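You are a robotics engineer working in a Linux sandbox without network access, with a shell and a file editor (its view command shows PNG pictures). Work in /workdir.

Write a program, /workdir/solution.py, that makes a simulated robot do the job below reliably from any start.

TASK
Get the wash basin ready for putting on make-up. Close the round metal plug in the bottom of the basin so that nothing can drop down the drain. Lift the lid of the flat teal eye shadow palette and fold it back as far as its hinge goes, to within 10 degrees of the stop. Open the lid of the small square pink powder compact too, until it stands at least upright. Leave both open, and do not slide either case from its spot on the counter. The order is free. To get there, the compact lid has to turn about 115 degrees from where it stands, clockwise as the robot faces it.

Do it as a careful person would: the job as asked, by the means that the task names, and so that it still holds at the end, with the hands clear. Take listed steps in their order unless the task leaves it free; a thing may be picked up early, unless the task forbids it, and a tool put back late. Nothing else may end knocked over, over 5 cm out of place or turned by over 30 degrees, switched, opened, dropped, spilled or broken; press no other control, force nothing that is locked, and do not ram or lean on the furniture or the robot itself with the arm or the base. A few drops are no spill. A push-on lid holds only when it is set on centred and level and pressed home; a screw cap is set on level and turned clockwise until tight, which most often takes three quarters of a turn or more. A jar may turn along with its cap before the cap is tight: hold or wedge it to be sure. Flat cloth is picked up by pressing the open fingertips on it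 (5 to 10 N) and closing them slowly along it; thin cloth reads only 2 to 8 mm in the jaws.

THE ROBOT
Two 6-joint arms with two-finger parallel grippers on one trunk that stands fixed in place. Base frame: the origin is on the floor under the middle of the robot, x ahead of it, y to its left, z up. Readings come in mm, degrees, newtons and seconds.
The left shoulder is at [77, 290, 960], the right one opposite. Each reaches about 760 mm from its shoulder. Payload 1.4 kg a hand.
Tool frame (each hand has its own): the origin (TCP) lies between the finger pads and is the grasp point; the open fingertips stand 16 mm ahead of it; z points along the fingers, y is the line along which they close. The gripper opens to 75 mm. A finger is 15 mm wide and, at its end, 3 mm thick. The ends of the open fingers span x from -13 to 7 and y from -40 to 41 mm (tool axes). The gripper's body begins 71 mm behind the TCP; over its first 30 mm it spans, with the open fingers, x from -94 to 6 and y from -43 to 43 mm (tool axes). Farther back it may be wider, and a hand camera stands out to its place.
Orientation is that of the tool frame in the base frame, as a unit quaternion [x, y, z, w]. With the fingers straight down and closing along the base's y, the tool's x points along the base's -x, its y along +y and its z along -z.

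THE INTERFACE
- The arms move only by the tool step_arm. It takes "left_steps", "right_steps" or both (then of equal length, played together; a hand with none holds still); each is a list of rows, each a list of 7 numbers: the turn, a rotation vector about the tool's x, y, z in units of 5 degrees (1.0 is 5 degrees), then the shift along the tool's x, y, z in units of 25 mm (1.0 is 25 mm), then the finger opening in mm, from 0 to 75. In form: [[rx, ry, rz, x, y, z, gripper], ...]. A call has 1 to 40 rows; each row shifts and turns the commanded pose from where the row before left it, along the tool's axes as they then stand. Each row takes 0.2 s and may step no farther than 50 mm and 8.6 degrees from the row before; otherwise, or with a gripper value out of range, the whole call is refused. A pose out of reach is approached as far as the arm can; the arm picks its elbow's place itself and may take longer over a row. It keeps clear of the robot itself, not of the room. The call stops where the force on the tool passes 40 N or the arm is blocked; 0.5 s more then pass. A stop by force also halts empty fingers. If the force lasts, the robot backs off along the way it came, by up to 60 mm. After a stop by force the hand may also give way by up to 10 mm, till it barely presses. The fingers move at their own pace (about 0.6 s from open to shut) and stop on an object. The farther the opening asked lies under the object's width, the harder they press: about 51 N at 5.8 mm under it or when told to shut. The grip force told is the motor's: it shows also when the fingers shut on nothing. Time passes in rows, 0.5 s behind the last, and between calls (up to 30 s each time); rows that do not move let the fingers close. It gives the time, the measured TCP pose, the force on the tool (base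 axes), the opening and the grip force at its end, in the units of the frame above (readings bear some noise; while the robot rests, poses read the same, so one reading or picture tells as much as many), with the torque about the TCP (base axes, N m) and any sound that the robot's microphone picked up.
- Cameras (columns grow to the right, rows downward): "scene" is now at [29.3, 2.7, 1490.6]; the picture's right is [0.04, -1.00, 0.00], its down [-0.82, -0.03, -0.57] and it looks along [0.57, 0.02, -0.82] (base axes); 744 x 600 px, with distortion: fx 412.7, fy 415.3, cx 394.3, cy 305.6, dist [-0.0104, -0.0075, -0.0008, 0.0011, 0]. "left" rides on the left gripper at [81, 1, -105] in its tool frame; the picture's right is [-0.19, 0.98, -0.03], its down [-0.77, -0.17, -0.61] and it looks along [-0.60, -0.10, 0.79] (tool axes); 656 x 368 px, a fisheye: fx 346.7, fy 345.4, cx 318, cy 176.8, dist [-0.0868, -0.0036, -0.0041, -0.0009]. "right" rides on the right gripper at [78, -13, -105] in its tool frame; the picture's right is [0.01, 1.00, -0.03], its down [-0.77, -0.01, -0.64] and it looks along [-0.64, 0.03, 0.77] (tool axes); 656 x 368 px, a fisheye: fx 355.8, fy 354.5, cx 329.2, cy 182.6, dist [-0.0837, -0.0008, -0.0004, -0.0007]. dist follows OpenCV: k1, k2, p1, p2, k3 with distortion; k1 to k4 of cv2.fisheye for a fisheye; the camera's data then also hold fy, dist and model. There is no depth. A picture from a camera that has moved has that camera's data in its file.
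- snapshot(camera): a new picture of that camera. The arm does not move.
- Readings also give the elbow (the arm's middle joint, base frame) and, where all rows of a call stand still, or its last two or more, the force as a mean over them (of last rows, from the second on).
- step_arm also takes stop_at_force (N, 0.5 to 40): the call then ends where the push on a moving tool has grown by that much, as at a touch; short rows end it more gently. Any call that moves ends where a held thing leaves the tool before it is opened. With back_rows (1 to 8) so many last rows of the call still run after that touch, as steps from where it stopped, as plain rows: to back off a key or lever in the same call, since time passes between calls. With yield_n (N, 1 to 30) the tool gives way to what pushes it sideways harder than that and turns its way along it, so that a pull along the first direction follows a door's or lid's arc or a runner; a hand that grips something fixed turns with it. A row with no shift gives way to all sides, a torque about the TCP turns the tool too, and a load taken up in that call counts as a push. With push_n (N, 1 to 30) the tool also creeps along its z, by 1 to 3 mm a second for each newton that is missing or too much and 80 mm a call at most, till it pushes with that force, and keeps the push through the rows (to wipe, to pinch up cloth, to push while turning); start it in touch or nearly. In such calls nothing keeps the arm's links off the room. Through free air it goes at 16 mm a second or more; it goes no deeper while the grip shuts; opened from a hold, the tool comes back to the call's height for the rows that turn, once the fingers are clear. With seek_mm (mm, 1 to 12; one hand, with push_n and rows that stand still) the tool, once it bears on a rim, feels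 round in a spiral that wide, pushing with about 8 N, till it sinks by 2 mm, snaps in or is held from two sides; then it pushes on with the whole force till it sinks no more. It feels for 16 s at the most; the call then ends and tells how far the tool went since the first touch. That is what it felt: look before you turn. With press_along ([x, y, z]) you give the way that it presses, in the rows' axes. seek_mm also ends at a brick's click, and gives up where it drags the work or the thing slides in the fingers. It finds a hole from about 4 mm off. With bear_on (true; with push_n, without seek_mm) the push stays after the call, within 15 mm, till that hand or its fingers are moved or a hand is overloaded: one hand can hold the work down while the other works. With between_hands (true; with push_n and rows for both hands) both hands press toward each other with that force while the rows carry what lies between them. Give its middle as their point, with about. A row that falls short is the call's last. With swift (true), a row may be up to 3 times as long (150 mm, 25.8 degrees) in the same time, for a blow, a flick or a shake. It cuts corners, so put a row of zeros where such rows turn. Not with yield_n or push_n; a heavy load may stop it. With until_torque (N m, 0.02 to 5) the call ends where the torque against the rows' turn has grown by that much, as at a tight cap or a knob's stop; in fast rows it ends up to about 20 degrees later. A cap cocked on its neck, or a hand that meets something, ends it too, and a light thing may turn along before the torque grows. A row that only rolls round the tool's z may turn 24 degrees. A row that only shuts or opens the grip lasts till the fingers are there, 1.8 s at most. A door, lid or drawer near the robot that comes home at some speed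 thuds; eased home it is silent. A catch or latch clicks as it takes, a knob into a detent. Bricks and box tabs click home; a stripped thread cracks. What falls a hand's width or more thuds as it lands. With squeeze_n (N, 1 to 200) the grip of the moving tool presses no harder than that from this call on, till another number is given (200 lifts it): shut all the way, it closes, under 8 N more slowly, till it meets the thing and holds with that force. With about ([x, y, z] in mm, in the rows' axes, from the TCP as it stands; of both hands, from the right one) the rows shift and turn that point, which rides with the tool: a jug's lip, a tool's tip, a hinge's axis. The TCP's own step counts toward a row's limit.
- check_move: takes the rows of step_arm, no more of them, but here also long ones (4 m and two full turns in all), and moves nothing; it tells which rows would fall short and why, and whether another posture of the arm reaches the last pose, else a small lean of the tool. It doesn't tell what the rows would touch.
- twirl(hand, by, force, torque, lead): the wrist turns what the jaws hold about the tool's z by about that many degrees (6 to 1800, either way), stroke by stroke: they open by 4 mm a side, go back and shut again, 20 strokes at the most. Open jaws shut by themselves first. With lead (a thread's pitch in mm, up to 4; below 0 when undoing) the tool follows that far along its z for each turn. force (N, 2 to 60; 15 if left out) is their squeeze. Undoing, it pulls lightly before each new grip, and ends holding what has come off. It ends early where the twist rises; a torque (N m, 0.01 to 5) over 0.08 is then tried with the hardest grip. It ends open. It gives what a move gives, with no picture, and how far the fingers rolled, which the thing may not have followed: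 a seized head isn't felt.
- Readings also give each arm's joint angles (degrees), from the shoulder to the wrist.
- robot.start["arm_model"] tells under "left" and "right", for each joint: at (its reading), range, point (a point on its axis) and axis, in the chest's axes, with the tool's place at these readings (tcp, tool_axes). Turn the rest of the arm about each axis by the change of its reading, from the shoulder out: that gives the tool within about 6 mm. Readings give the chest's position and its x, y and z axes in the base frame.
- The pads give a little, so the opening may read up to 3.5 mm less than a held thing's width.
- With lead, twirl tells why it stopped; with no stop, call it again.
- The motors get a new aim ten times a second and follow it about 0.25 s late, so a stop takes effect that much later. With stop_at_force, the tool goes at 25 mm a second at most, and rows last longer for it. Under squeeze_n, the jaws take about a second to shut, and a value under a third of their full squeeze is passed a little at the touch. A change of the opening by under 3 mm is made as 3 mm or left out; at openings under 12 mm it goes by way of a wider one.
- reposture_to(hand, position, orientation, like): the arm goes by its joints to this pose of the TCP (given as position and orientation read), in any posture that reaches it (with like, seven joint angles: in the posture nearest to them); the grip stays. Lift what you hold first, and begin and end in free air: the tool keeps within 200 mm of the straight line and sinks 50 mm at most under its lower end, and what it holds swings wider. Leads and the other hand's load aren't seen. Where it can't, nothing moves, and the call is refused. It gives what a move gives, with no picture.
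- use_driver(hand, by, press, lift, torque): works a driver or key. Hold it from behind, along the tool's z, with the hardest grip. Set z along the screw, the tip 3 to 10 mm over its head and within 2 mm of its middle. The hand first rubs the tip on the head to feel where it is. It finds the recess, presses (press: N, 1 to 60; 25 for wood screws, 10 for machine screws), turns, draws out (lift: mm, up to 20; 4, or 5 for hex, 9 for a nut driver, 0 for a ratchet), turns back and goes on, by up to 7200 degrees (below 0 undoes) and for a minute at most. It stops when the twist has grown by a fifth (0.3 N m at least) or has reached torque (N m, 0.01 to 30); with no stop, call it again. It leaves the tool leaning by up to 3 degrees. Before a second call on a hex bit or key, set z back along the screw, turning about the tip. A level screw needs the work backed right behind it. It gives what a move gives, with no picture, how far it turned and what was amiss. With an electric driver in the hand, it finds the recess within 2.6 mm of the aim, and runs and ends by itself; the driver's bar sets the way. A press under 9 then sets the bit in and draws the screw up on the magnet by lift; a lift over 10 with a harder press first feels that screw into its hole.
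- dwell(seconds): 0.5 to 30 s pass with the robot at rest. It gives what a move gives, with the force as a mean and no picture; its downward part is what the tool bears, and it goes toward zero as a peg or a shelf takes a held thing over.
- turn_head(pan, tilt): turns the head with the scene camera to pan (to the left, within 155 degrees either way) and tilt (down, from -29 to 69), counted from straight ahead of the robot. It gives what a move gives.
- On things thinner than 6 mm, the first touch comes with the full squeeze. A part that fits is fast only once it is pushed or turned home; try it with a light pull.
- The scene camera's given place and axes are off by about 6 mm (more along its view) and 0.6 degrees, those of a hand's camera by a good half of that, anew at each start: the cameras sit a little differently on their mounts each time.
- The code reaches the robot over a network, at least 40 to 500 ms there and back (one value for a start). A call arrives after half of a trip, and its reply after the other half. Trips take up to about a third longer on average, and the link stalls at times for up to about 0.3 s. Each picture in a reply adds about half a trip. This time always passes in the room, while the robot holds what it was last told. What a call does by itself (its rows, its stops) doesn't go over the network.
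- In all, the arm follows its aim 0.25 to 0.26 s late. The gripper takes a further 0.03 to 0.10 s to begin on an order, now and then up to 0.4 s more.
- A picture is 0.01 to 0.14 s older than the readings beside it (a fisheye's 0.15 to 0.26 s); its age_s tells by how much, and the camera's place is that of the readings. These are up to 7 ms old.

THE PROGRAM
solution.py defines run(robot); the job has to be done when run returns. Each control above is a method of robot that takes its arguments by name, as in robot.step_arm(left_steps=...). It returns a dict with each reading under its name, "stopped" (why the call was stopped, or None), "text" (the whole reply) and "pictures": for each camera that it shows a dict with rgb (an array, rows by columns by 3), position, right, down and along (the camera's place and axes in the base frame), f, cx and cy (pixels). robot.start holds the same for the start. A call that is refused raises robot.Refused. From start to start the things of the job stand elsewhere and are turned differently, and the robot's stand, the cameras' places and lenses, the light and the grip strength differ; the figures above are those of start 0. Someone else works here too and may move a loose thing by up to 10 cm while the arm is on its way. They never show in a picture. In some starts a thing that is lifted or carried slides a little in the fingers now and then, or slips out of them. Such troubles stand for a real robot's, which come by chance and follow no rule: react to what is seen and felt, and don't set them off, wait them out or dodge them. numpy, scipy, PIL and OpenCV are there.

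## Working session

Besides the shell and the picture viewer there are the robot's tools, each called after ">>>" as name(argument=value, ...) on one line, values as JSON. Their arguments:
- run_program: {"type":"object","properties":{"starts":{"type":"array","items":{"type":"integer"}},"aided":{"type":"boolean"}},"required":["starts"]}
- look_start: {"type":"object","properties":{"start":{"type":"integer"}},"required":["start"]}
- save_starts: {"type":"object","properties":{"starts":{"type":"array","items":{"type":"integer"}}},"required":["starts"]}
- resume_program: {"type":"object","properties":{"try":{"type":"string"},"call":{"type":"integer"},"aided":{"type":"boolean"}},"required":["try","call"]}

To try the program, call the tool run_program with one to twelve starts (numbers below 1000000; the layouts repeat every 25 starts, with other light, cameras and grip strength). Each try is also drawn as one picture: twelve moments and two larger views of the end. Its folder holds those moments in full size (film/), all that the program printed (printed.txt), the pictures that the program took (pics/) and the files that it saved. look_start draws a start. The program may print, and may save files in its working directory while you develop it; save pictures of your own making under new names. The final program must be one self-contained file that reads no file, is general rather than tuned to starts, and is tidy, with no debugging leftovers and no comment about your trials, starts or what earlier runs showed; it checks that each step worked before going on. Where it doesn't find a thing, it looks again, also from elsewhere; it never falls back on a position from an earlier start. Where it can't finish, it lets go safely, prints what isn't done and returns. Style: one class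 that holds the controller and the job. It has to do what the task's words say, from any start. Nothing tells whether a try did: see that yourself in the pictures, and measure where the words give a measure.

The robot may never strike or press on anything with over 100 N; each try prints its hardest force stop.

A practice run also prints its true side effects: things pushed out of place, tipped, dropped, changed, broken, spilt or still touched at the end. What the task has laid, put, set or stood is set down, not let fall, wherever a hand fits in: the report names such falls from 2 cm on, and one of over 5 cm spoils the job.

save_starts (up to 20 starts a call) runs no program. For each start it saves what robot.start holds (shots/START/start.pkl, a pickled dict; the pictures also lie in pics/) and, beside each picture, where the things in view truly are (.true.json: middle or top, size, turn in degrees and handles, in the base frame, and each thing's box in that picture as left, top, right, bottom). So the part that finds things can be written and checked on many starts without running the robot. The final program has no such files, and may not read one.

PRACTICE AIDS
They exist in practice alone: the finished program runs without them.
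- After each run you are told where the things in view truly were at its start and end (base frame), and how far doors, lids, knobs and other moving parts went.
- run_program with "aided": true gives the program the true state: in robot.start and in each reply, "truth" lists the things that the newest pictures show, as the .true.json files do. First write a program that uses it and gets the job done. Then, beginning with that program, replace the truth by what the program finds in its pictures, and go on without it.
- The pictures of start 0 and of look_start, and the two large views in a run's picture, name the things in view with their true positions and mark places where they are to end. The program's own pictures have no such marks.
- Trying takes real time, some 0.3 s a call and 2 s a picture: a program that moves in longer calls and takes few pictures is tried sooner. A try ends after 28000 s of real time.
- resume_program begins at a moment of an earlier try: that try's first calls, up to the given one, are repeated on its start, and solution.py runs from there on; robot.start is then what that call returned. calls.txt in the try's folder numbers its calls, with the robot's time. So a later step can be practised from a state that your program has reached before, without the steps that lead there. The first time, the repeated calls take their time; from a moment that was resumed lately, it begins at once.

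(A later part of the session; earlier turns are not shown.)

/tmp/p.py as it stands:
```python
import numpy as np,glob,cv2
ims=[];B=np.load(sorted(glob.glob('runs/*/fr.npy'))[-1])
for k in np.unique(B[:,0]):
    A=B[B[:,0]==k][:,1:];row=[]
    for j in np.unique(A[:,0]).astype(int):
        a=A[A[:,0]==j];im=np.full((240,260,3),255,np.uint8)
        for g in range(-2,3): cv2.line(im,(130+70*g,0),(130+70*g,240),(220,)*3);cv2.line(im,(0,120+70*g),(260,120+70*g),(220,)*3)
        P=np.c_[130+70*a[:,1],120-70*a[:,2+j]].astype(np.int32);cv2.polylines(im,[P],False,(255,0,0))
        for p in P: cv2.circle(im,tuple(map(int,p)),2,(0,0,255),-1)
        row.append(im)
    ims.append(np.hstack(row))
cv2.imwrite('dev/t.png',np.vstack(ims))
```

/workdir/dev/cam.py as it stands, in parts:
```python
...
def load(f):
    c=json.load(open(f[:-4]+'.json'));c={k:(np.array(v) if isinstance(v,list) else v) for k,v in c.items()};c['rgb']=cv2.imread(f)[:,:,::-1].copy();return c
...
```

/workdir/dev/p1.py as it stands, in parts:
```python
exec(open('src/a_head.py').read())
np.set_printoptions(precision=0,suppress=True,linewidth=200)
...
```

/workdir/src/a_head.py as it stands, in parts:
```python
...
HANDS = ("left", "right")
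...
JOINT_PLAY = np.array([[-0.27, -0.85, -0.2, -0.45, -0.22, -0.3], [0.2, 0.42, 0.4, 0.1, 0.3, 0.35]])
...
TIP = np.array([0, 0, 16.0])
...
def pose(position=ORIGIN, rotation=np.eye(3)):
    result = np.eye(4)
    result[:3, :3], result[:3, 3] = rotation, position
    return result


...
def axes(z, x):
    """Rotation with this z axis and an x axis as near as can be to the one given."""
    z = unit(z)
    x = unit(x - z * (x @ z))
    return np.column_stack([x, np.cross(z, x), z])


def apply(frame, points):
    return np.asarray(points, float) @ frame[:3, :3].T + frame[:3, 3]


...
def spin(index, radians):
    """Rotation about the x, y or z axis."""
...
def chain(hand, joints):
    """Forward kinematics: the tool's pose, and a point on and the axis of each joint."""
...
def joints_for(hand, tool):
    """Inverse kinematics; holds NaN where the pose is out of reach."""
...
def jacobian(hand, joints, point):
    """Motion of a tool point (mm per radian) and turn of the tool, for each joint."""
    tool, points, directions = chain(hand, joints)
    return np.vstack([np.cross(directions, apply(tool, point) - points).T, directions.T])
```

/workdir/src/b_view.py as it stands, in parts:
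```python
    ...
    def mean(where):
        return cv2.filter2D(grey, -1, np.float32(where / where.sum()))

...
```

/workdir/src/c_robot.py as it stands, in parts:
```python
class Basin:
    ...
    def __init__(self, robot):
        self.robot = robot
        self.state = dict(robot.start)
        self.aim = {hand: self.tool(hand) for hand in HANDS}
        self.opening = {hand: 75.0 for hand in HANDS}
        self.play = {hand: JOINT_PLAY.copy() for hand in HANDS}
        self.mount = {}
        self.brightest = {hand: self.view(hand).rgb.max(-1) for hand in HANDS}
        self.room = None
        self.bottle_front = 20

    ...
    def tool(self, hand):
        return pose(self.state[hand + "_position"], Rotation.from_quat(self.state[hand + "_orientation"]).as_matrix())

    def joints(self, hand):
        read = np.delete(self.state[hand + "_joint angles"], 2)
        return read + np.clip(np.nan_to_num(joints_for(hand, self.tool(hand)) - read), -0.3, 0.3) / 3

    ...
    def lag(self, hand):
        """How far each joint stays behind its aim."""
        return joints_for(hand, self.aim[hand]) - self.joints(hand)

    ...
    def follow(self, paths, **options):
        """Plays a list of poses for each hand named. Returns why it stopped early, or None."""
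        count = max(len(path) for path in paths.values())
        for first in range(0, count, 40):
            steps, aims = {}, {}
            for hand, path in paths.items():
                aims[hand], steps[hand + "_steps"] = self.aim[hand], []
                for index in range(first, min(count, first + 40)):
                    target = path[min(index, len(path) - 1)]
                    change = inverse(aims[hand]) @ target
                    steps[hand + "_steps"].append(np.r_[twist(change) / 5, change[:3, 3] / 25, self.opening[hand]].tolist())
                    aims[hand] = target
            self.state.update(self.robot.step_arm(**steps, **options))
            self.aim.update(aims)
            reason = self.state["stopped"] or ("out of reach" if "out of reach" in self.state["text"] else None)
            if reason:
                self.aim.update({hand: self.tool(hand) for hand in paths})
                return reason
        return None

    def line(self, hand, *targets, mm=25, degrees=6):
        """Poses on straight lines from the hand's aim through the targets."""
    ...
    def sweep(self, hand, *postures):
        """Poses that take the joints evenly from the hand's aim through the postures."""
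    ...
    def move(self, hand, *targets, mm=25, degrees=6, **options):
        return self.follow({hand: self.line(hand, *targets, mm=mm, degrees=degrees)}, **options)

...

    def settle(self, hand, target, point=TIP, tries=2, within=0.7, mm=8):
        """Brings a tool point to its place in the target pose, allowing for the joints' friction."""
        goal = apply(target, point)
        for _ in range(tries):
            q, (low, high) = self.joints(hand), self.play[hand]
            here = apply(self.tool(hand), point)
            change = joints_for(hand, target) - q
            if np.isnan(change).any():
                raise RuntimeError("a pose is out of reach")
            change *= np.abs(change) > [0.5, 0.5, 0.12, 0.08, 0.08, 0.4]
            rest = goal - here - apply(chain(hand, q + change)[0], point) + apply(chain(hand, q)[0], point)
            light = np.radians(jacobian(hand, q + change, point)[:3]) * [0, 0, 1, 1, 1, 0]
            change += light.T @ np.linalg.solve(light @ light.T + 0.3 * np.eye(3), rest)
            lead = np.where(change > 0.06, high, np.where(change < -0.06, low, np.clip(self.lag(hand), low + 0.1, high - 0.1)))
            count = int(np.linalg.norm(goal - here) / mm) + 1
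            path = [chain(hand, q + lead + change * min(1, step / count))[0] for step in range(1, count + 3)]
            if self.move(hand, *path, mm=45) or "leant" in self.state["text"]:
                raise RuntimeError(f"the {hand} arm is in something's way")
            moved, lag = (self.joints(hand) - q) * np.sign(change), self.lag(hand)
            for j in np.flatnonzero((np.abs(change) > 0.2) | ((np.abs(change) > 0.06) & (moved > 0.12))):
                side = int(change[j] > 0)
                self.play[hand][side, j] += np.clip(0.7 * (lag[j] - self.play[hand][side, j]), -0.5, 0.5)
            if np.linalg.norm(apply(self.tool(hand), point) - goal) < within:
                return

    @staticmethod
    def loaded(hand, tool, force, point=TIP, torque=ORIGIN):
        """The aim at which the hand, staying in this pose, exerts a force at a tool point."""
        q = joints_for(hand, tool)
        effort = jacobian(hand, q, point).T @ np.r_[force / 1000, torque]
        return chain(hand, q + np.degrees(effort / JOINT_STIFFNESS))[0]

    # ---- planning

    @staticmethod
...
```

View /workdir/dev/t.png

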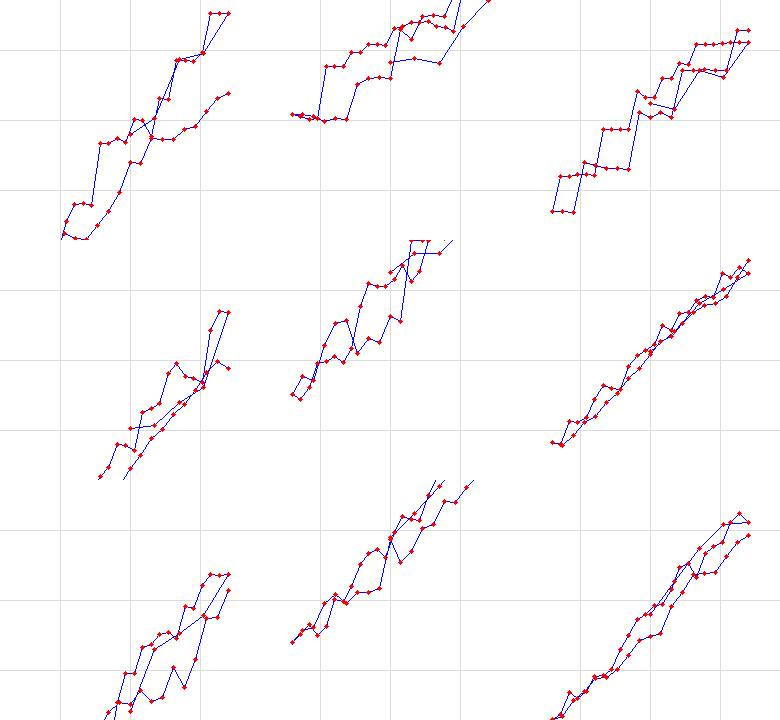

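```bash
cd /workdir
python - <<'E'
import re
p='src/c_robot.py';s=open(p).read()
a=s.index('    def settle(');b=s.index('    @staticmethod\n    def loaded')
s=s[:a]+'''    def settle(self, hand, target, point=TIP, tries=4, within=1.0, mm=8):
        """Brings a tool point to its place in the target pose, leaving the last millimetres to the light joints."""
        goal = apply(target, point)
        for _ in range(tries):
            q, here = self.joints(hand), apply(self.tool(hand), point)
            change = joints_for(hand, target) - q
            if np.isnan(change).any():
                raise RuntimeError("a pose is out of reach")
            change *= np.abs(change) > [0.35, 0.6, 0, 0, 0, 0.4]
            rest = goal - here - apply(chain(hand, q + change)[0], point) + apply(chain(hand, q)[0], point)
            light = np.radians(jacobian(hand, q + change, point)[:3]) * [0, 0, 1, 1, 1, 0]
            change += light.T @ np.linalg.solve(light @ light.T + 0.2 * np.eye(3), rest)
            lead = self.lag(hand) + JOINT_PLAY * (np.sign(change) - self.way[hand]) * np.minimum(1, np.abs(change) / 0.15)
            lead = np.clip(lead, -JOINT_PLAY - 1.3, JOINT_PLAY + 1.3)
            count = int(np.linalg.norm(goal - here) / mm) + 1
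            postures = [q + lead + change * step / count for step in range(1, count + 1)]
            path = [chain(hand, posture)[0] for posture in postures + [postures[-1] + JIGGLE, postures[-1]]]
            if self.move(hand, *path, mm=45) or "leant" in self.state["text"]:
                raise RuntimeError(f"the {hand} arm is in something's way")
            if np.linalg.norm(apply(self.tool(hand), point) - goal) < within:
                return

'''+s[b:]
s=s.replace("        self.play = {hand: JOINT_PLAY.copy() for hand in HANDS}\n","        self.way = {hand: np.zeros(6) for hand in HANDS}\n")
s=s.replace("                    aims[hand] = target\n","""                    turned = np.nan_to_num(joints_for(hand, target) - joints_for(hand, aims[hand]))
                    aims[hand], self.way[hand] = target, np.clip(self.way[hand] + turned / JOINT_PLAY, -1, 1)
""")
open(p,'w').write(s)
p='src/a_head.py';s=open(p).read()
s=re.sub(r'JOINT_PLAY = .*\n','''JOINT_PLAY = np.array([0.17, 0.75, 0.18, 0.1, 0.06, 0.15])  # half the dead band that friction makes
JIGGLE = np.array([0, 0, 0, 0, 0, 1.5])  # the arm ignores a tiny change of its aim unless it comes with a larger one
''',s)
open(p,'w').write(s)
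E
cat > dev/j3.py <<'E'
def job(b):
    h='left';rg=np.random.default_rng(0)
    for q0 in ([-33,52,47,54,82,-40],[-40,15,105,20,85,20],[-33,60,34,15,80,10.]):
        b.follow({h:b.sweep(h,np.array(q0,float))});T=b.tool(h);E=[]
        for i in range(12):
            t=pose(rg.uniform(-9,9,3))@T;e=[]
            for k in range(5): b.settle(h,t,tries=1);e.append(apply(b.tool(h),TIP)-apply(t,TIP))
            E.append(e)
        E=np.array(E)@spin(2,np.radians(-q0[0]));print(T[:3,3],'rms r,t,z by try',*np.sqrt((E**2).mean(0)),'max',np.abs(E).max((0,2)),'best',np.minimum.accumulate(np.linalg.norm(E,axis=2),1).max(0))
E
src/mk j3
```

```text
(no output)
```

>>> run_program(starts=[6], aided=true)

```text
start 6: the program ran to its end; ended at 217 s after 158 calls; force stops 0; side effects: none; picture: runs/050_start6/film.png
truly, at the start (base frame, mm): basin stopper middle [532.0, 342.0, 703.0], slid to 14.0 (shut 0.0, open 14.0); compact lid middle [513.0, 607.0, 817.0], turned to -0.0 degrees (shut 0.0, open 115.0); compact lid middle [438.0, 104.0, 816.0], turned to -0.0 degrees (shut 0.0, open 115.0); powder compact middle [438.0, 104.0, 806.0], turned 75.0 degrees; tip-out tray middle [333.0, 392.0, 667.0], turned to -0.0 degrees (shut 0.0, open 40.0); soap pump middle [605.0, 150.0, 974.0], slid to -0.0 (shut 0.0, open 12.0); soap bottle middle [606.0, 143.0, 877.0], turned -113.0 degrees; eye shadow palette middle [513.0, 606.0, 807.0], turned 173.0 degrees; bathroom light switch middle [280.0, 686.0, 1205.0], turned to 50.0 degrees (shut 0.0, open 50.0); fan switch middle [332.0, 683.0, 1195.0], turned to -0.0 degrees (shut 0.0, open 50.0); bath soap box middle [691.0, 113.0, 1057.0], turned -93.0 degrees
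truly, at the end (base frame, mm): basin stopper middle [532.0, 342.0, 703.0], slid to 14.0 (shut 0.0, open 14.0); compact lid middle [513.0, 607.0, 817.0], turned to -0.0 degrees (shut 0.0, open 115.0); compact lid middle [438.0, 104.0, 816.0], turned to -0.0 degrees (shut 0.0, open 115.0); eye shadow palette middle [513.0, 606.0, 807.0], turned 173.0 degrees; powder compact middle [438.0, 104.0, 806.0], turned 75.0 degrees; hot basin tap middle [687.0, 361.0, 849.0], turned to 0.0 degrees (shut 0.0, open 120.0); drain lift rod middle [701.0, 305.0, 871.0], slid to -0.0 (shut 0.0, open 20.0); soap pump middle [605.0, 150.0, 974.0], slid to -0.0 (shut 0.0, open 12.0); cold basin tap middle [681.0, 251.0, 849.0], turned to 0.0 degrees (shut 0.0, open 120.0); soap bottle middle [606.0, 143.0, 877.0], turned -113.0 degrees; toothbrush middle [717.0, 215.0, 1132.0], turned -3.0 degrees; small rubber duck middle [684.0, 180.0, 1060.0], turned -123.0 degrees; fan switch middle [332.0, 683.0, 1195.0], turned to -0.0 degrees (shut 0.0, open 50.0); bath soap box middle [691.0, 113.0, 1057.0], turned -93.0 degrees
truly, parts that move: basin stopper slides from 0 (shut) to 14 (open) mm: 14 at the start, 14 to 14 on the way, 14 at the end; compact lid turns from 0 (shut) to 115 (open) degrees: -0 at the start, -0 to -0 on the way, -0 at the end; compact lid turns from 0 (shut) to 115 (open) degrees: -0 at the start, -0 to -0 on the way, -0 at the end; tip-out tray turns from 0 (shut) to 40 (open) degrees: -0 at the start, -0 to -0 on the way, -0 at the end; soap pump slides from 0 (shut) to 12 (open) mm: -0 at the start, -0 to -0 on the way, -0 at the end; bathroom light switch turns from 0 (shut) to 50 (open) degrees: 50 at the start, 50 to 50 on the way, 50 at the end; fan switch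 turns from 0 (shut) to 50 (open) degrees: -0 at the start, -0 to -0 on the way, -0 at the end; hot basin tap turns from 0 (shut) to 120 (open) degrees: 0 at the start, 0 to 0 on the way, 0 at the end
[526.6 607.9 914.7] rms r,t,z by try [1.  1.5 4.2] [1.2 0.8 3.2] [1.4 0.5 4.3] [1.6 0.5 3.8] [1.  0.3 3.4] max [ 8.7  5.6 10.2  8.9  5.6] best [8.8 5.2 5.2 2.7 2.7]
[425.  566.7 931.1] rms r,t,z by try [0.8 1.  2.5] [0.8 0.5 1.2] [0.7 0.4 1.1] [0.8 0.6 1.3] [0.9 0.4 1.4] max [5.1 2.2 2.7 3.5 3.3] best [5.5 2.3 1.7 1.7 1.7]
Traceback (most recent call last):
  File "solution.py", line 829, in run
    try: job(b)
         ~~~^^^
  File "solution.py", line 838, in job
    for k in range(5): b.settle(h,t,tries=1);e.append(apply(b.tool(h),TIP)-apply(t,TIP))
                       ~~~~~~~~^^^^^^^^^^^^^
  File "solution.py", line 527, in settle
    raise RuntimeError("a pose is out of reach")
RuntimeError: a pose is out of reach
```

```bash
cd /workdir; dev/last
```

```text
[526.6 607.9 914.7] rms r,t,z by try [1.  1.5 4.2] [1.2 0.8 3.2] [1.4 0.5 4.3] [1.6 0.5 3.8] [1.  0.3 3.4] max [ 8.7  5.6 10.2  8.9  5.6] best [8.8 5.2 5.2 2.7 2.7]
[425.  566.7 931.1] rms r,t,z by try [0.8 1.  2.5] [0.8 0.5 1.2] [0.7 0.4 1.1] [0.8 0.6 1.3] [0.9 0.4 1.4] max [5.1 2.2 2.7 3.5 3.3] best [5.5 2.3 1.7 1.7 1.7]
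Traceback (most recent call last):
  File "solution.py", line 829, in run
    try: job(b)
         ~~~^^^
  File "solution.py", line 838, in job
    for k in range(5): b.settle(h,t,tries=1);e.append(apply(b.tool(h),TIP)-apply(t,TIP))
                       ~~~~~~~~^^^^^^^^^^^^^
  File "solution.py", line 527, in settle
    raise RuntimeError("a pose is out of reach")
RuntimeError: a pose is out of reach
runs/050_start6 158 216.5 s step_arm
```

```bash
cd /workdir; cp dev/j3.py dev/j4.py; cat > dev/j3.py <<'E'
def job(b):
    h='left';q0=np.array([-10,35,50,40,85,-20.]);b.follow({h:b.sweep(h,q0)});out=[]
    for j in range(1,5):
        amp=1.4+.5*(j==1)
        for d in np.r_[np.linspace(0,amp,5),np.linspace(amp,-amp,24)[1:],np.linspace(-amp,amp,19)[1:]]:
            q=q0.copy();q[j]+=d;T=chain(h,q)[0]
            b.state.update(b.robot.reposture_to(hand=h,position=T[:3,3].tolist(),orientation=Rotation.from_matrix(T[:3,:3]).as_quat().tolist(),like=np.insert(q,2,0).tolist()));out.append((0,j,d,*(b.joints(h)-q0)))
    np.save('fr.npy',out)
E
src/mk j3
```

```text
(no output)
```

>>> run_program(starts=[6], aided=true)

```text
start 6: the program ran to its end; ended at 151 s after 185 calls; force stops 0; side effects: none; picture: runs/051_start6/film.png
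truly, at the start (base frame, mm): basin stopper middle [532.0, 342.0, 703.0], slid to 14.0 (shut 0.0, open 14.0); compact lid middle [513.0, 607.0, 817.0], turned to -0.0 degrees (shut 0.0, open 115.0); compact lid middle [438.0, 104.0, 816.0], turned to -0.0 degrees (shut 0.0, open 115.0); powder compact middle [438.0, 104.0, 806.0], turned 75.0 degrees; tip-out tray middle [333.0, 392.0, 667.0], turned to -0.0 degrees (shut 0.0, open 40.0); soap pump middle [605.0, 150.0, 974.0], slid to -0.0 (shut 0.0, open 12.0); soap bottle middle [606.0, 143.0, 877.0], turned -113.0 degrees; eye shadow palette middle [513.0, 606.0, 807.0], turned 173.0 degrees; bathroom light switch middle [280.0, 686.0, 1205.0], turned to 50.0 degrees (shut 0.0, open 50.0); fan switch middle [332.0, 683.0, 1195.0], turned to -0.0 degrees (shut 0.0, open 50.0); bath soap box middle [691.0, 113.0, 1057.0], turned -93.0 degrees
truly, at the end (base frame, mm): basin stopper middle [532.0, 342.0, 703.0], slid to 14.0 (shut 0.0, open 14.0); compact lid middle [513.0, 607.0, 817.0], turned to -0.0 degrees (shut 0.0, open 115.0); compact lid middle [438.0, 104.0, 816.0], turned to -0.0 degrees (shut 0.0, open 115.0); toothbrush middle [717.0, 215.0, 1132.0], turned -3.0 degrees; small rubber duck middle [684.0, 180.0, 1060.0], turned -123.0 degrees; drain lift rod middle [701.0, 305.0, 871.0], slid to -0.0 (shut 0.0, open 20.0); hot basin tap middle [687.0, 361.0, 849.0], turned to 0.0 degrees (shut 0.0, open 120.0); powder compact middle [438.0, 104.0, 806.0], turned 75.0 degrees; soap pump middle [605.0, 150.0, 974.0], slid to -0.0 (shut 0.0, open 12.0); cold basin tap middle [681.0, 251.0, 849.0], turned to 0.0 degrees (shut 0.0, open 120.0); bath soap box middle [691.0, 113.0, 1057.0], turned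 -93.0 degrees; soap bottle middle [606.0, 143.0, 877.0], turned -113.0 degrees; eye shadow palette middle [513.0, 606.0, 807.0], turned 173.0 degrees; fan switch middle [332.0, 683.0, 1195.0], turned to -0.0 degrees (shut 0.0, open 50.0)
truly, parts that move: basin stopper slides from 0 (shut) to 14 (open) mm: 14 at the start, 14 to 14 on the way, 14 at the end; compact lid turns from 0 (shut) to 115 (open) degrees: -0 at the start, -0 to -0 on the way, -0 at the end; compact lid turns from 0 (shut) to 115 (open) degrees: -0 at the start, -0 to -0 on the way, -0 at the end; tip-out tray turns from 0 (shut) to 40 (open) degrees: -0 at the start, -0 to -0 on the way, -0 at the end; soap pump slides from 0 (shut) to 12 (open) mm: -0 at the start, -0 to -0 on the way, -0 at the end; bathroom light switch turns from 0 (shut) to 50 (open) degrees: 50 at the start, 50 to 50 on the way, 50 at the end; fan switch turns from 0 (shut) to 50 (open) degrees: -0 at the start, -0 to -0 on the way, -0 at the end; drain lift rod slides from 0 (shut) to 20 (open) mm: -0 at the start, -0 to -0 on the way, -0 at the end
```

```bash
cd /workdir; dev/last | tail -4; python /tmp/p.py
```

```text
runs/051_start6 185 151.0 s reposture_to
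```

View /workdir/dev/t.png

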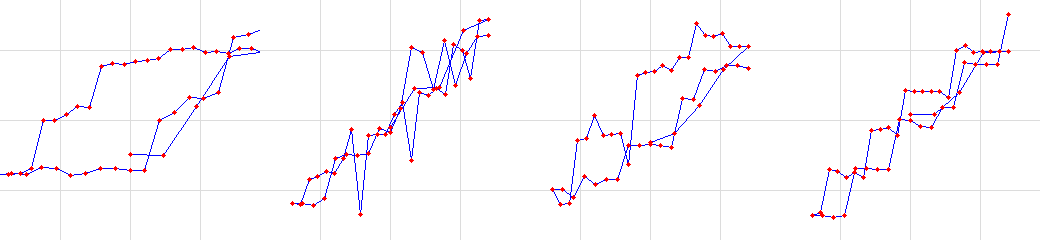

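```bash
cd /workdir; cat > /tmp/p2.py <<'E'
import numpy as np,glob,cv2
ims=[]
for f,off in (('runs/048_start6/fr.npy',0),('runs/051_start6/fr.npy',1),('runs/049_start6/fr.npy',1)):
    A=np.load(f)[:,off:]
    if '048' in f: A=A[46:]
    A=A[:276];im=np.full((300,1500,3),255,np.uint8);x=np.linspace(5,1495,len(A))
    for g in range(-2,3): cv2.line(im,(0,150+60*g),(1500,150+60*g),(220,)*3)
    for c,col in zip((1,3,4,5,6),((150,150,150),(0,0,255),(0,160,0),(255,0,0),(200,0,200))): cv2.polylines(im,[np.c_[x,150-60*A[:,c]].astype(np.int32)],False,col,1,cv2.LINE_AA)
    ims.append(im)
cv2.imwrite('dev/t.png',np.vstack(ims))
E
python /tmp/p2.py
```

```text
(no output)
```

View /workdir/dev/t.png

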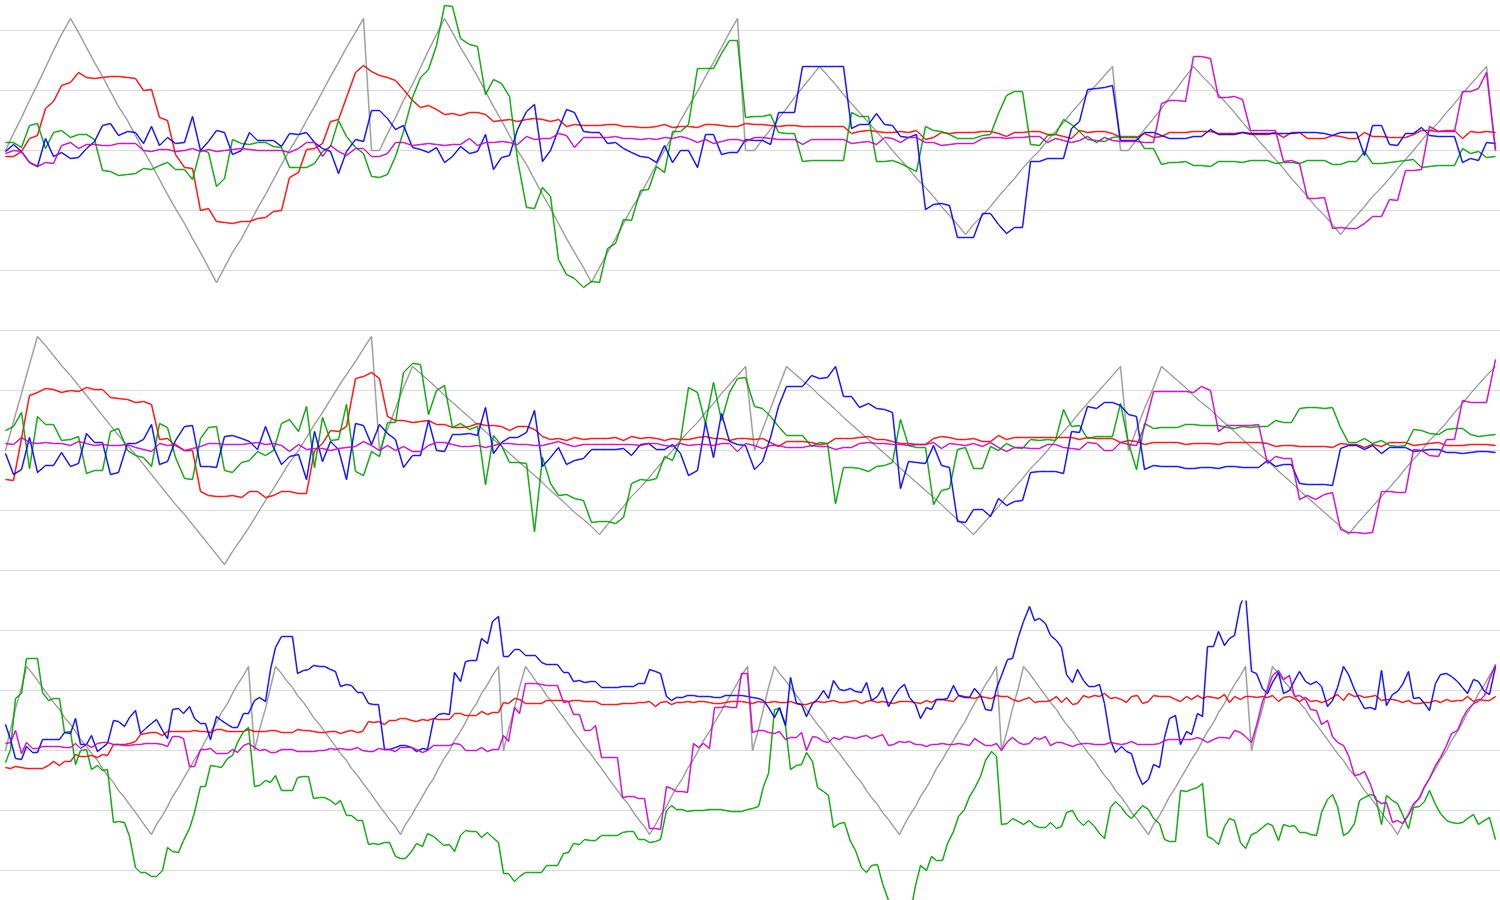

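```bash
cd /workdir; cat > dev/j3.py <<'E'
def job(b):
    h='left';T=pose([590,300,930.],axes(-Z,-X));print(joints_for(h,T));out=[]
    b.state.update(b.robot.reposture_to(hand=h,position=T[:3,3].tolist(),orientation=[0,1,0,0]))
    for ax,sg,u in((3,-1,.25),(5,-1,.25),(1,2,.1)):
        d=0
        for n in (22,-41,33,-14):
            for i in range(abs(n)):
                r=[0.]*6+[75];r[ax]=.01*sg*np.sign(n);d+=u*np.sign(n)
                b.state.update(b.robot.step_arm(left_steps=[r]));out.append((ax,d,*(b.joints(h)-joints_for(h,T))))
    np.save('fr.npy',out)
E
src/mk j3
cat > /tmp/p.py <<'E'
import numpy as np,glob,cv2
A=np.load(sorted(glob.glob('runs/*/fr.npy'))[-1]);R=[]
for c in (3,4,5):
  row=[]
  for j,s in((3,40),(5,40),(1,100)):
    a=A[A[:,0]==j];im=np.full((260,480,3),255,np.uint8)
    for g in range(-6,7): cv2.line(im,(240+s*g,0),(240+s*g,260),(220,)*3);cv2.line(im,(0,130+40*g),(480,130+40*g),(220,)*3)
    P=np.c_[240+s*a[:,1],130-40*a[:,c]].astype(np.int32);cv2.polylines(im,[P],False,(255,0,0))
    for p in P: cv2.circle(im,tuple(map(int,p)),1,(0,0,255),-1)
    row.append(im)
  R.append(np.hstack(row))
cv2.imwrite('dev/t.png',np.vstack(R))
E
```

```text
(no output)
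```

>>> run_program(starts=[6], aided=true)

```text
start 6: the program ran to its end; ended at 0 s after 1 calls; force stops 0; side effects: none; picture: runs/052_start6/film.png
truly, at the start (base frame, mm): basin stopper middle [532.0, 342.0, 703.0], slid to 14.0 (shut 0.0, open 14.0); compact lid middle [513.0, 607.0, 817.0], turned to -0.0 degrees (shut 0.0, open 115.0); compact lid middle [438.0, 104.0, 816.0], turned to -0.0 degrees (shut 0.0, open 115.0); powder compact middle [438.0, 104.0, 806.0], turned 75.0 degrees; tip-out tray middle [333.0, 392.0, 667.0], turned to -0.0 degrees (shut 0.0, open 40.0); soap pump middle [605.0, 150.0, 974.0], slid to -0.0 (shut 0.0, open 12.0); soap bottle middle [606.0, 143.0, 877.0], turned -113.0 degrees; eye shadow palette middle [513.0, 606.0, 807.0], turned 173.0 degrees; bathroom light switch middle [280.0, 686.0, 1205.0], turned to 50.0 degrees (shut 0.0, open 50.0); fan switch middle [332.0, 683.0, 1195.0], turned to -0.0 degrees (shut 0.0, open 50.0); bath soap box middle [691.0, 113.0, 1057.0], turned -93.0 degrees
truly, at the end (base frame, mm): basin stopper middle [532.0, 342.0, 703.0], slid to 14.0 (shut 0.0, open 14.0); compact lid middle [513.0, 607.0, 817.0], turned to -0.0 degrees (shut 0.0, open 115.0); compact lid middle [438.0, 104.0, 816.0], turned to -0.0 degrees (shut 0.0, open 115.0); powder compact middle [438.0, 104.0, 806.0], turned 75.0 degrees; tip-out tray middle [333.0, 392.0, 667.0], turned to -0.0 degrees (shut 0.0, open 40.0); soap pump middle [605.0, 150.0, 974.0], slid to -0.0 (shut 0.0, open 12.0); soap bottle middle [606.0, 143.0, 877.0], turned -113.0 degrees; eye shadow palette middle [513.0, 606.0, 807.0], turned 173.0 degrees; bathroom light switch middle [280.0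, 686.0, 1205.0], turned to 50.0 degrees (shut 0.0, open 50.0); fan switch middle [332.0, 683.0, 1195.0], turned to -0.0 degrees (shut 0.0, open 50.0); bath soap box middle [691.0, 113.0, 1057.0], turned -93.0 degrees
truly, parts that move: basin stopper slides from 0 (shut) to 14 (open) mm: 14 at the start, 14 to 14 on the way, 14 at the end; compact lid turns from 0 (shut) to 115 (open) degrees: -0 at the start, -0 to -0 on the way, -0 at the end; compact lid turns from 0 (shut) to 115 (open) degrees: -0 at the start, -0 to -0 on the way, -0 at the end; tip-out tray turns from 0 (shut) to 40 (open) degrees: -0 at the start, -0 to -0 on the way, -0 at the end; soap pump slides from 0 (shut) to 12 (open) mm: -0 at the start, -0 to -0 on the way, -0 at the end; bathroom light switch turns from 0 (shut) to 50 (open) degrees: 50 at the start, 50 to 50 on the way, 50 at the end; fan switch turns from 0 (shut) to 50 (open) degrees: -0 at the start, -0 to -0 on the way, -0 at the end
[-0. nan nan nan 90. -0.]
Traceback (most recent call last):
  File "solution.py", line 829, in run
    try: job(b)
         ~~~^^^
  File "solution.py", line 834, in job
    b.state.update(b.robot.reposture_to(hand=h,position=T[:3,3].tolist(),orientation=[0,1,0,0]))
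                   ~~~~~~~~~~~~~~~~~~~~^^^^^^^^^^^^^^^^^^^^^^^^^^^^^^^^^^^^^^^^^^^^^^^^^^^^^^^^
  File "solution.py", line 797, in f
    res=getattr(s.r,k)(**a);s.n+=1;s.note(res)
Refused: it found no way there; nothing moved
```

```bash
cd /workdir; dev/last | tail -4; python /tmp/p.py
```

```text
Refused: it found no way there; nothing moved
runs/052_start6tail: cannot open 'runs/052_start6/calls.txt' for reading: No such file or directory
```

View /workdir/dev/t.png

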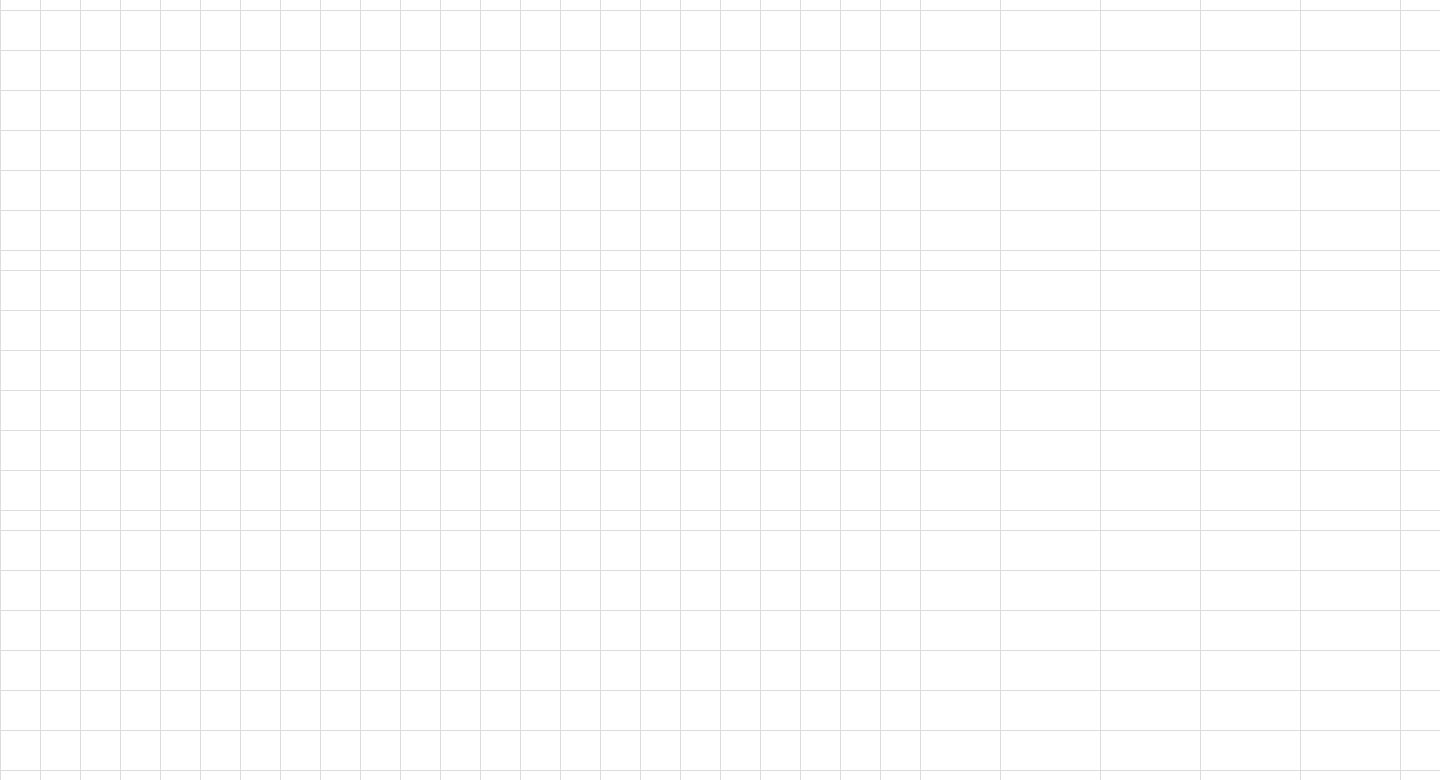

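```bash
cd /workdir; sed -i 's/590,300,930/535,300,930/' dev/j3.py; src/mk j3
```

```text
(no output)
```

>>> run_program(starts=[6], aided=true)

```text
start 6: the program ran to its end; ended at 0 s after 1 calls; force stops 0; side effects: none; picture: runs/053_start6/film.png
truly, at the start (base frame, mm): basin stopper middle [532.0, 342.0, 703.0], slid to 14.0 (shut 0.0, open 14.0); compact lid middle [513.0, 607.0, 817.0], turned to -0.0 degrees (shut 0.0, open 115.0); compact lid middle [438.0, 104.0, 816.0], turned to -0.0 degrees (shut 0.0, open 115.0); powder compact middle [438.0, 104.0, 806.0], turned 75.0 degrees; tip-out tray middle [333.0, 392.0, 667.0], turned to -0.0 degrees (shut 0.0, open 40.0); soap pump middle [605.0, 150.0, 974.0], slid to -0.0 (shut 0.0, open 12.0); soap bottle middle [606.0, 143.0, 877.0], turned -113.0 degrees; eye shadow palette middle [513.0, 606.0, 807.0], turned 173.0 degrees; bathroom light switch middle [280.0, 686.0, 1205.0], turned to 50.0 degrees (shut 0.0, open 50.0); fan switch middle [332.0, 683.0, 1195.0], turned to -0.0 degrees (shut 0.0, open 50.0); bath soap box middle [691.0, 113.0, 1057.0], turned -93.0 degrees
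truly, at the end (base frame, mm): basin stopper middle [532.0, 342.0, 703.0], slid to 14.0 (shut 0.0, open 14.0); compact lid middle [513.0, 607.0, 817.0], turned to -0.0 degrees (shut 0.0, open 115.0); compact lid middle [438.0, 104.0, 816.0], turned to -0.0 degrees (shut 0.0, open 115.0); powder compact middle [438.0, 104.0, 806.0], turned 75.0 degrees; tip-out tray middle [333.0, 392.0, 667.0], turned to -0.0 degrees (shut 0.0, open 40.0); soap pump middle [605.0, 150.0, 974.0], slid to -0.0 (shut 0.0, open 12.0); soap bottle middle [606.0, 143.0, 877.0], turned -113.0 degrees; eye shadow palette middle [513.0, 606.0, 807.0], turned 173.0 degrees; bathroom light switch middle [280.0, 686.0, 1205.0], turned to 50.0 degrees (shut 0.0, open 50.0); fan switch middle [332.0, 683.0, 1195.0], turned to -0.0 degrees (shut 0.0, open 50.0); bath soap box middle [691.0, 113.0, 1057.0], turned -93.0 degrees
truly, parts that move: basin stopper slides from 0 (shut) to 14 (open) mm: 14 at the start, 14 to 14 on the way, 14 at the end; compact lid turns from 0 (shut) to 115 (open) degrees: -0 at the start, -0 to -0 on the way, -0 at the end; compact lid turns from 0 (shut) to 115 (open) degrees: -0 at the start, -0 to -0 on the way, -0 at the end; tip-out tray turns from 0 (shut) to 40 (open) degrees: -0 at the start, -0 to -0 on the way, -0 at the end; soap pump slides from 0 (shut) to 12 (open) mm: -0 at the start, -0 to -0 on the way, -0 at the end; bathroom light switch turns from 0 (shut) to 50 (open) degrees: 50 at the start, 50 to 50 on the way, 50 at the end; fan switch turns from 0 (shut) to 50 (open) degrees: -0 at the start, -0 to -0 on the way, -0 at the end
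[-0. nan nan nan 90. -0.]
Traceback (most recent call last):
  File "solution.py", line 829, in run
    try: job(b)
         ~~~^^^
  File "solution.py", line 834, in job
    b.state.update(b.robot.reposture_to(hand=h,position=T[:3,3].tolist(),orientation=[0,1,0,0]))
                   ~~~~~~~~~~~~~~~~~~~~^^^^^^^^^^^^^^^^^^^^^^^^^^^^^^^^^^^^^^^^^^^^^^^^^^^^^^^^
  File "solution.py", line 797, in f
    res=getattr(s.r,k)(**a);s.n+=1;s.note(res)
Refused: it found no way there; nothing moved
```

```bash
cd /workdir; dev/last | tail -4; python /tmp/p.py
```

```text
Refused: it found no way there; nothing moved
runs/053_start6tail: cannot open 'runs/053_start6/calls.txt' for reading: No such file or directory
```

View /workdir/dev/t.png

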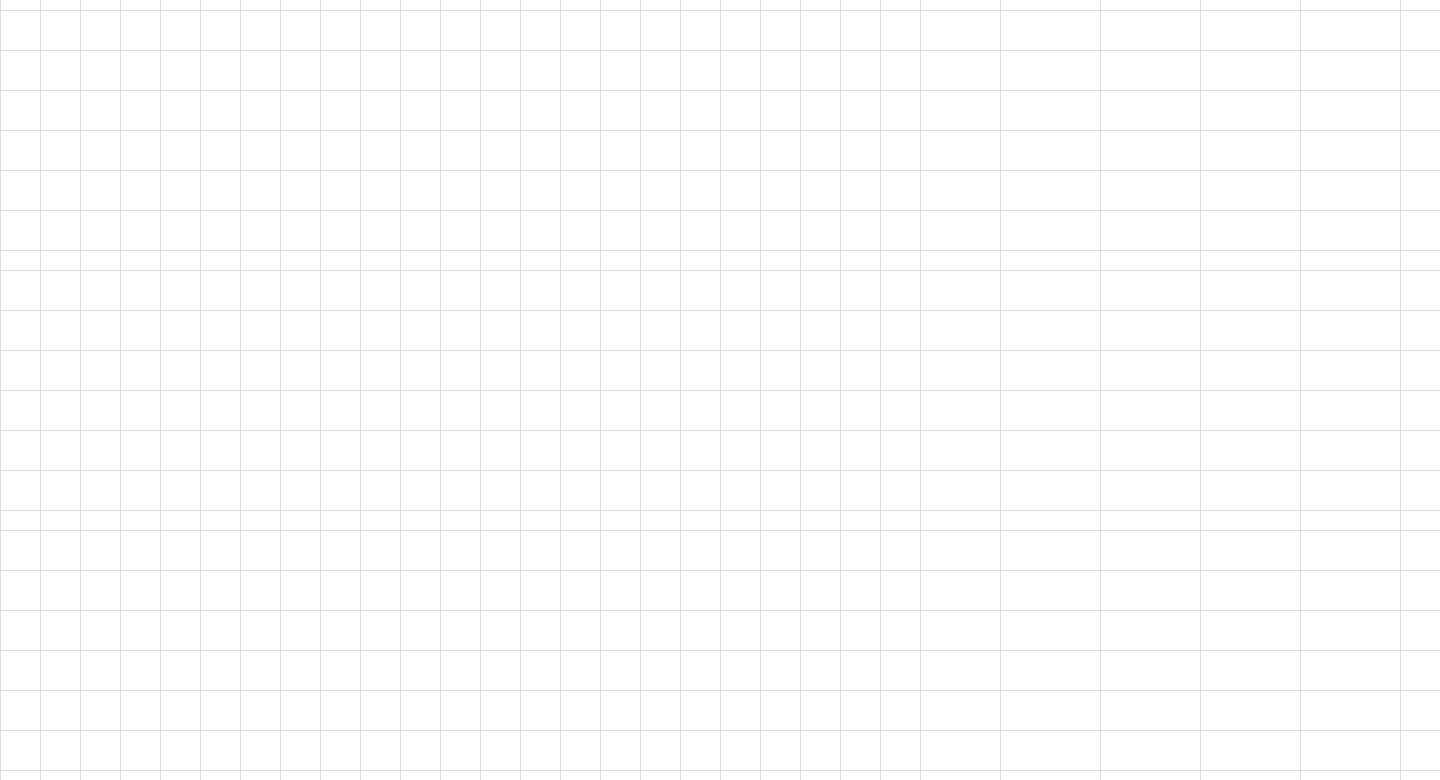

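```bash
cd /workdir; python -c "
exec(open('dev/vw.py').read())
for x in (470,480,490): print(joints_for('left',pose([x,300,930.],axes(-Z,-X))))"; sed -i 's/535,300,930/480,300,930/' dev/j3.py; src/mk j3
```

```text
[-0.  43.7 55.6 80.7 90.  -0. ]
[-0.  47.2 49.5 83.3 90.  -0. ]
[-0.  51.2 42.3 86.5 90.  -0. ]
```

>>> run_program(starts=[6], aided=true)

```text
start 6: the program ran to its end; ended at 267 s after 331 calls; force stops 0; side effects: none; picture: runs/054_start6/film.png
truly, at the start (base frame, mm): basin stopper middle [532.0, 342.0, 703.0], slid to 14.0 (shut 0.0, open 14.0); compact lid middle [513.0, 607.0, 817.0], turned to -0.0 degrees (shut 0.0, open 115.0); compact lid middle [438.0, 104.0, 816.0], turned to -0.0 degrees (shut 0.0, open 115.0); powder compact middle [438.0, 104.0, 806.0], turned 75.0 degrees; tip-out tray middle [333.0, 392.0, 667.0], turned to -0.0 degrees (shut 0.0, open 40.0); soap pump middle [605.0, 150.0, 974.0], slid to -0.0 (shut 0.0, open 12.0); soap bottle middle [606.0, 143.0, 877.0], turned -113.0 degrees; eye shadow palette middle [513.0, 606.0, 807.0], turned 173.0 degrees; bathroom light switch middle [280.0, 686.0, 1205.0], turned to 50.0 degrees (shut 0.0, open 50.0); fan switch middle [332.0, 683.0, 1195.0], turned to -0.0 degrees (shut 0.0, open 50.0); bath soap box middle [691.0, 113.0, 1057.0], turned -93.0 degrees
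truly, at the end (base frame, mm): basin stopper middle [532.0, 342.0, 703.0], slid to 14.0 (shut 0.0, open 14.0); compact lid middle [513.0, 607.0, 817.0], turned to -0.0 degrees (shut 0.0, open 115.0); compact lid middle [438.0, 104.0, 816.0], turned to -0.0 degrees (shut 0.0, open 115.0); soap pump middle [605.0, 150.0, 974.0], slid to -0.0 (shut 0.0, open 12.0); soap bottle middle [606.0, 143.0, 877.0], turned -113.0 degrees; cold basin tap middle [681.0, 251.0, 849.0], turned to 0.0 degrees (shut 0.0, open 120.0); hot basin tap middle [687.0, 361.0, 849.0], turned to 0.0 degrees (shut 0.0, open 120.0); powder compact middle [438.0, 104.0, 806.0], turned 75.0 degrees; small rubber duck middle [684.0, 180.0, 1060.0], turned -123.0 degrees; tip-out tray middle [333.0, 392.0, 667.0], turned to -0.0 degrees (shut 0.0, open 40.0); bath soap box middle [691.0, 113.0, 1057.0], turned -93.0 degrees; toothbrush middle [717.0, 215.0, 1132.0], turned -3.0 degrees; eye shadow palette middle [513.0, 606.0, 807.0], turned 173.0 degrees
truly, parts that move: basin stopper slides from 0 (shut) to 14 (open) mm: 14 at the start, 14 to 14 on the way, 14 at the end; compact lid turns from 0 (shut) to 115 (open) degrees: -0 at the start, -0 to -0 on the way, -0 at the end; compact lid turns from 0 (shut) to 115 (open) degrees: -0 at the start, -0 to -0 on the way, -0 at the end; tip-out tray turns from 0 (shut) to 40 (open) degrees: -0 at the start, -0 to -0 on the way, -0 at the end; soap pump slides from 0 (shut) to 12 (open) mm: -0 at the start, -0 to -0 on the way, -0 at the end; bathroom light switch turns from 0 (shut) to 50 (open) degrees: 50 at the start, 50 to 50 on the way, 50 at the end; fan switch turns from 0 (shut) to 50 (open) degrees: -0 at the start, -0 to -0 on the way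, -0 at the end; cold basin tap turns from 0 (shut) to 120 (open) degrees: 0 at the start, 0 to 0 on the way, 0 at the end
[-0.  47.2 49.5 83.3 90.  -0. ]
```

```bash
cd /workdir; dev/last | tail -2; python /tmp/p.py
```

```text
[-0.  47.2 49.5 83.3 90.  -0. ]
runs/054_start6 331 266.8 s step_arm
```

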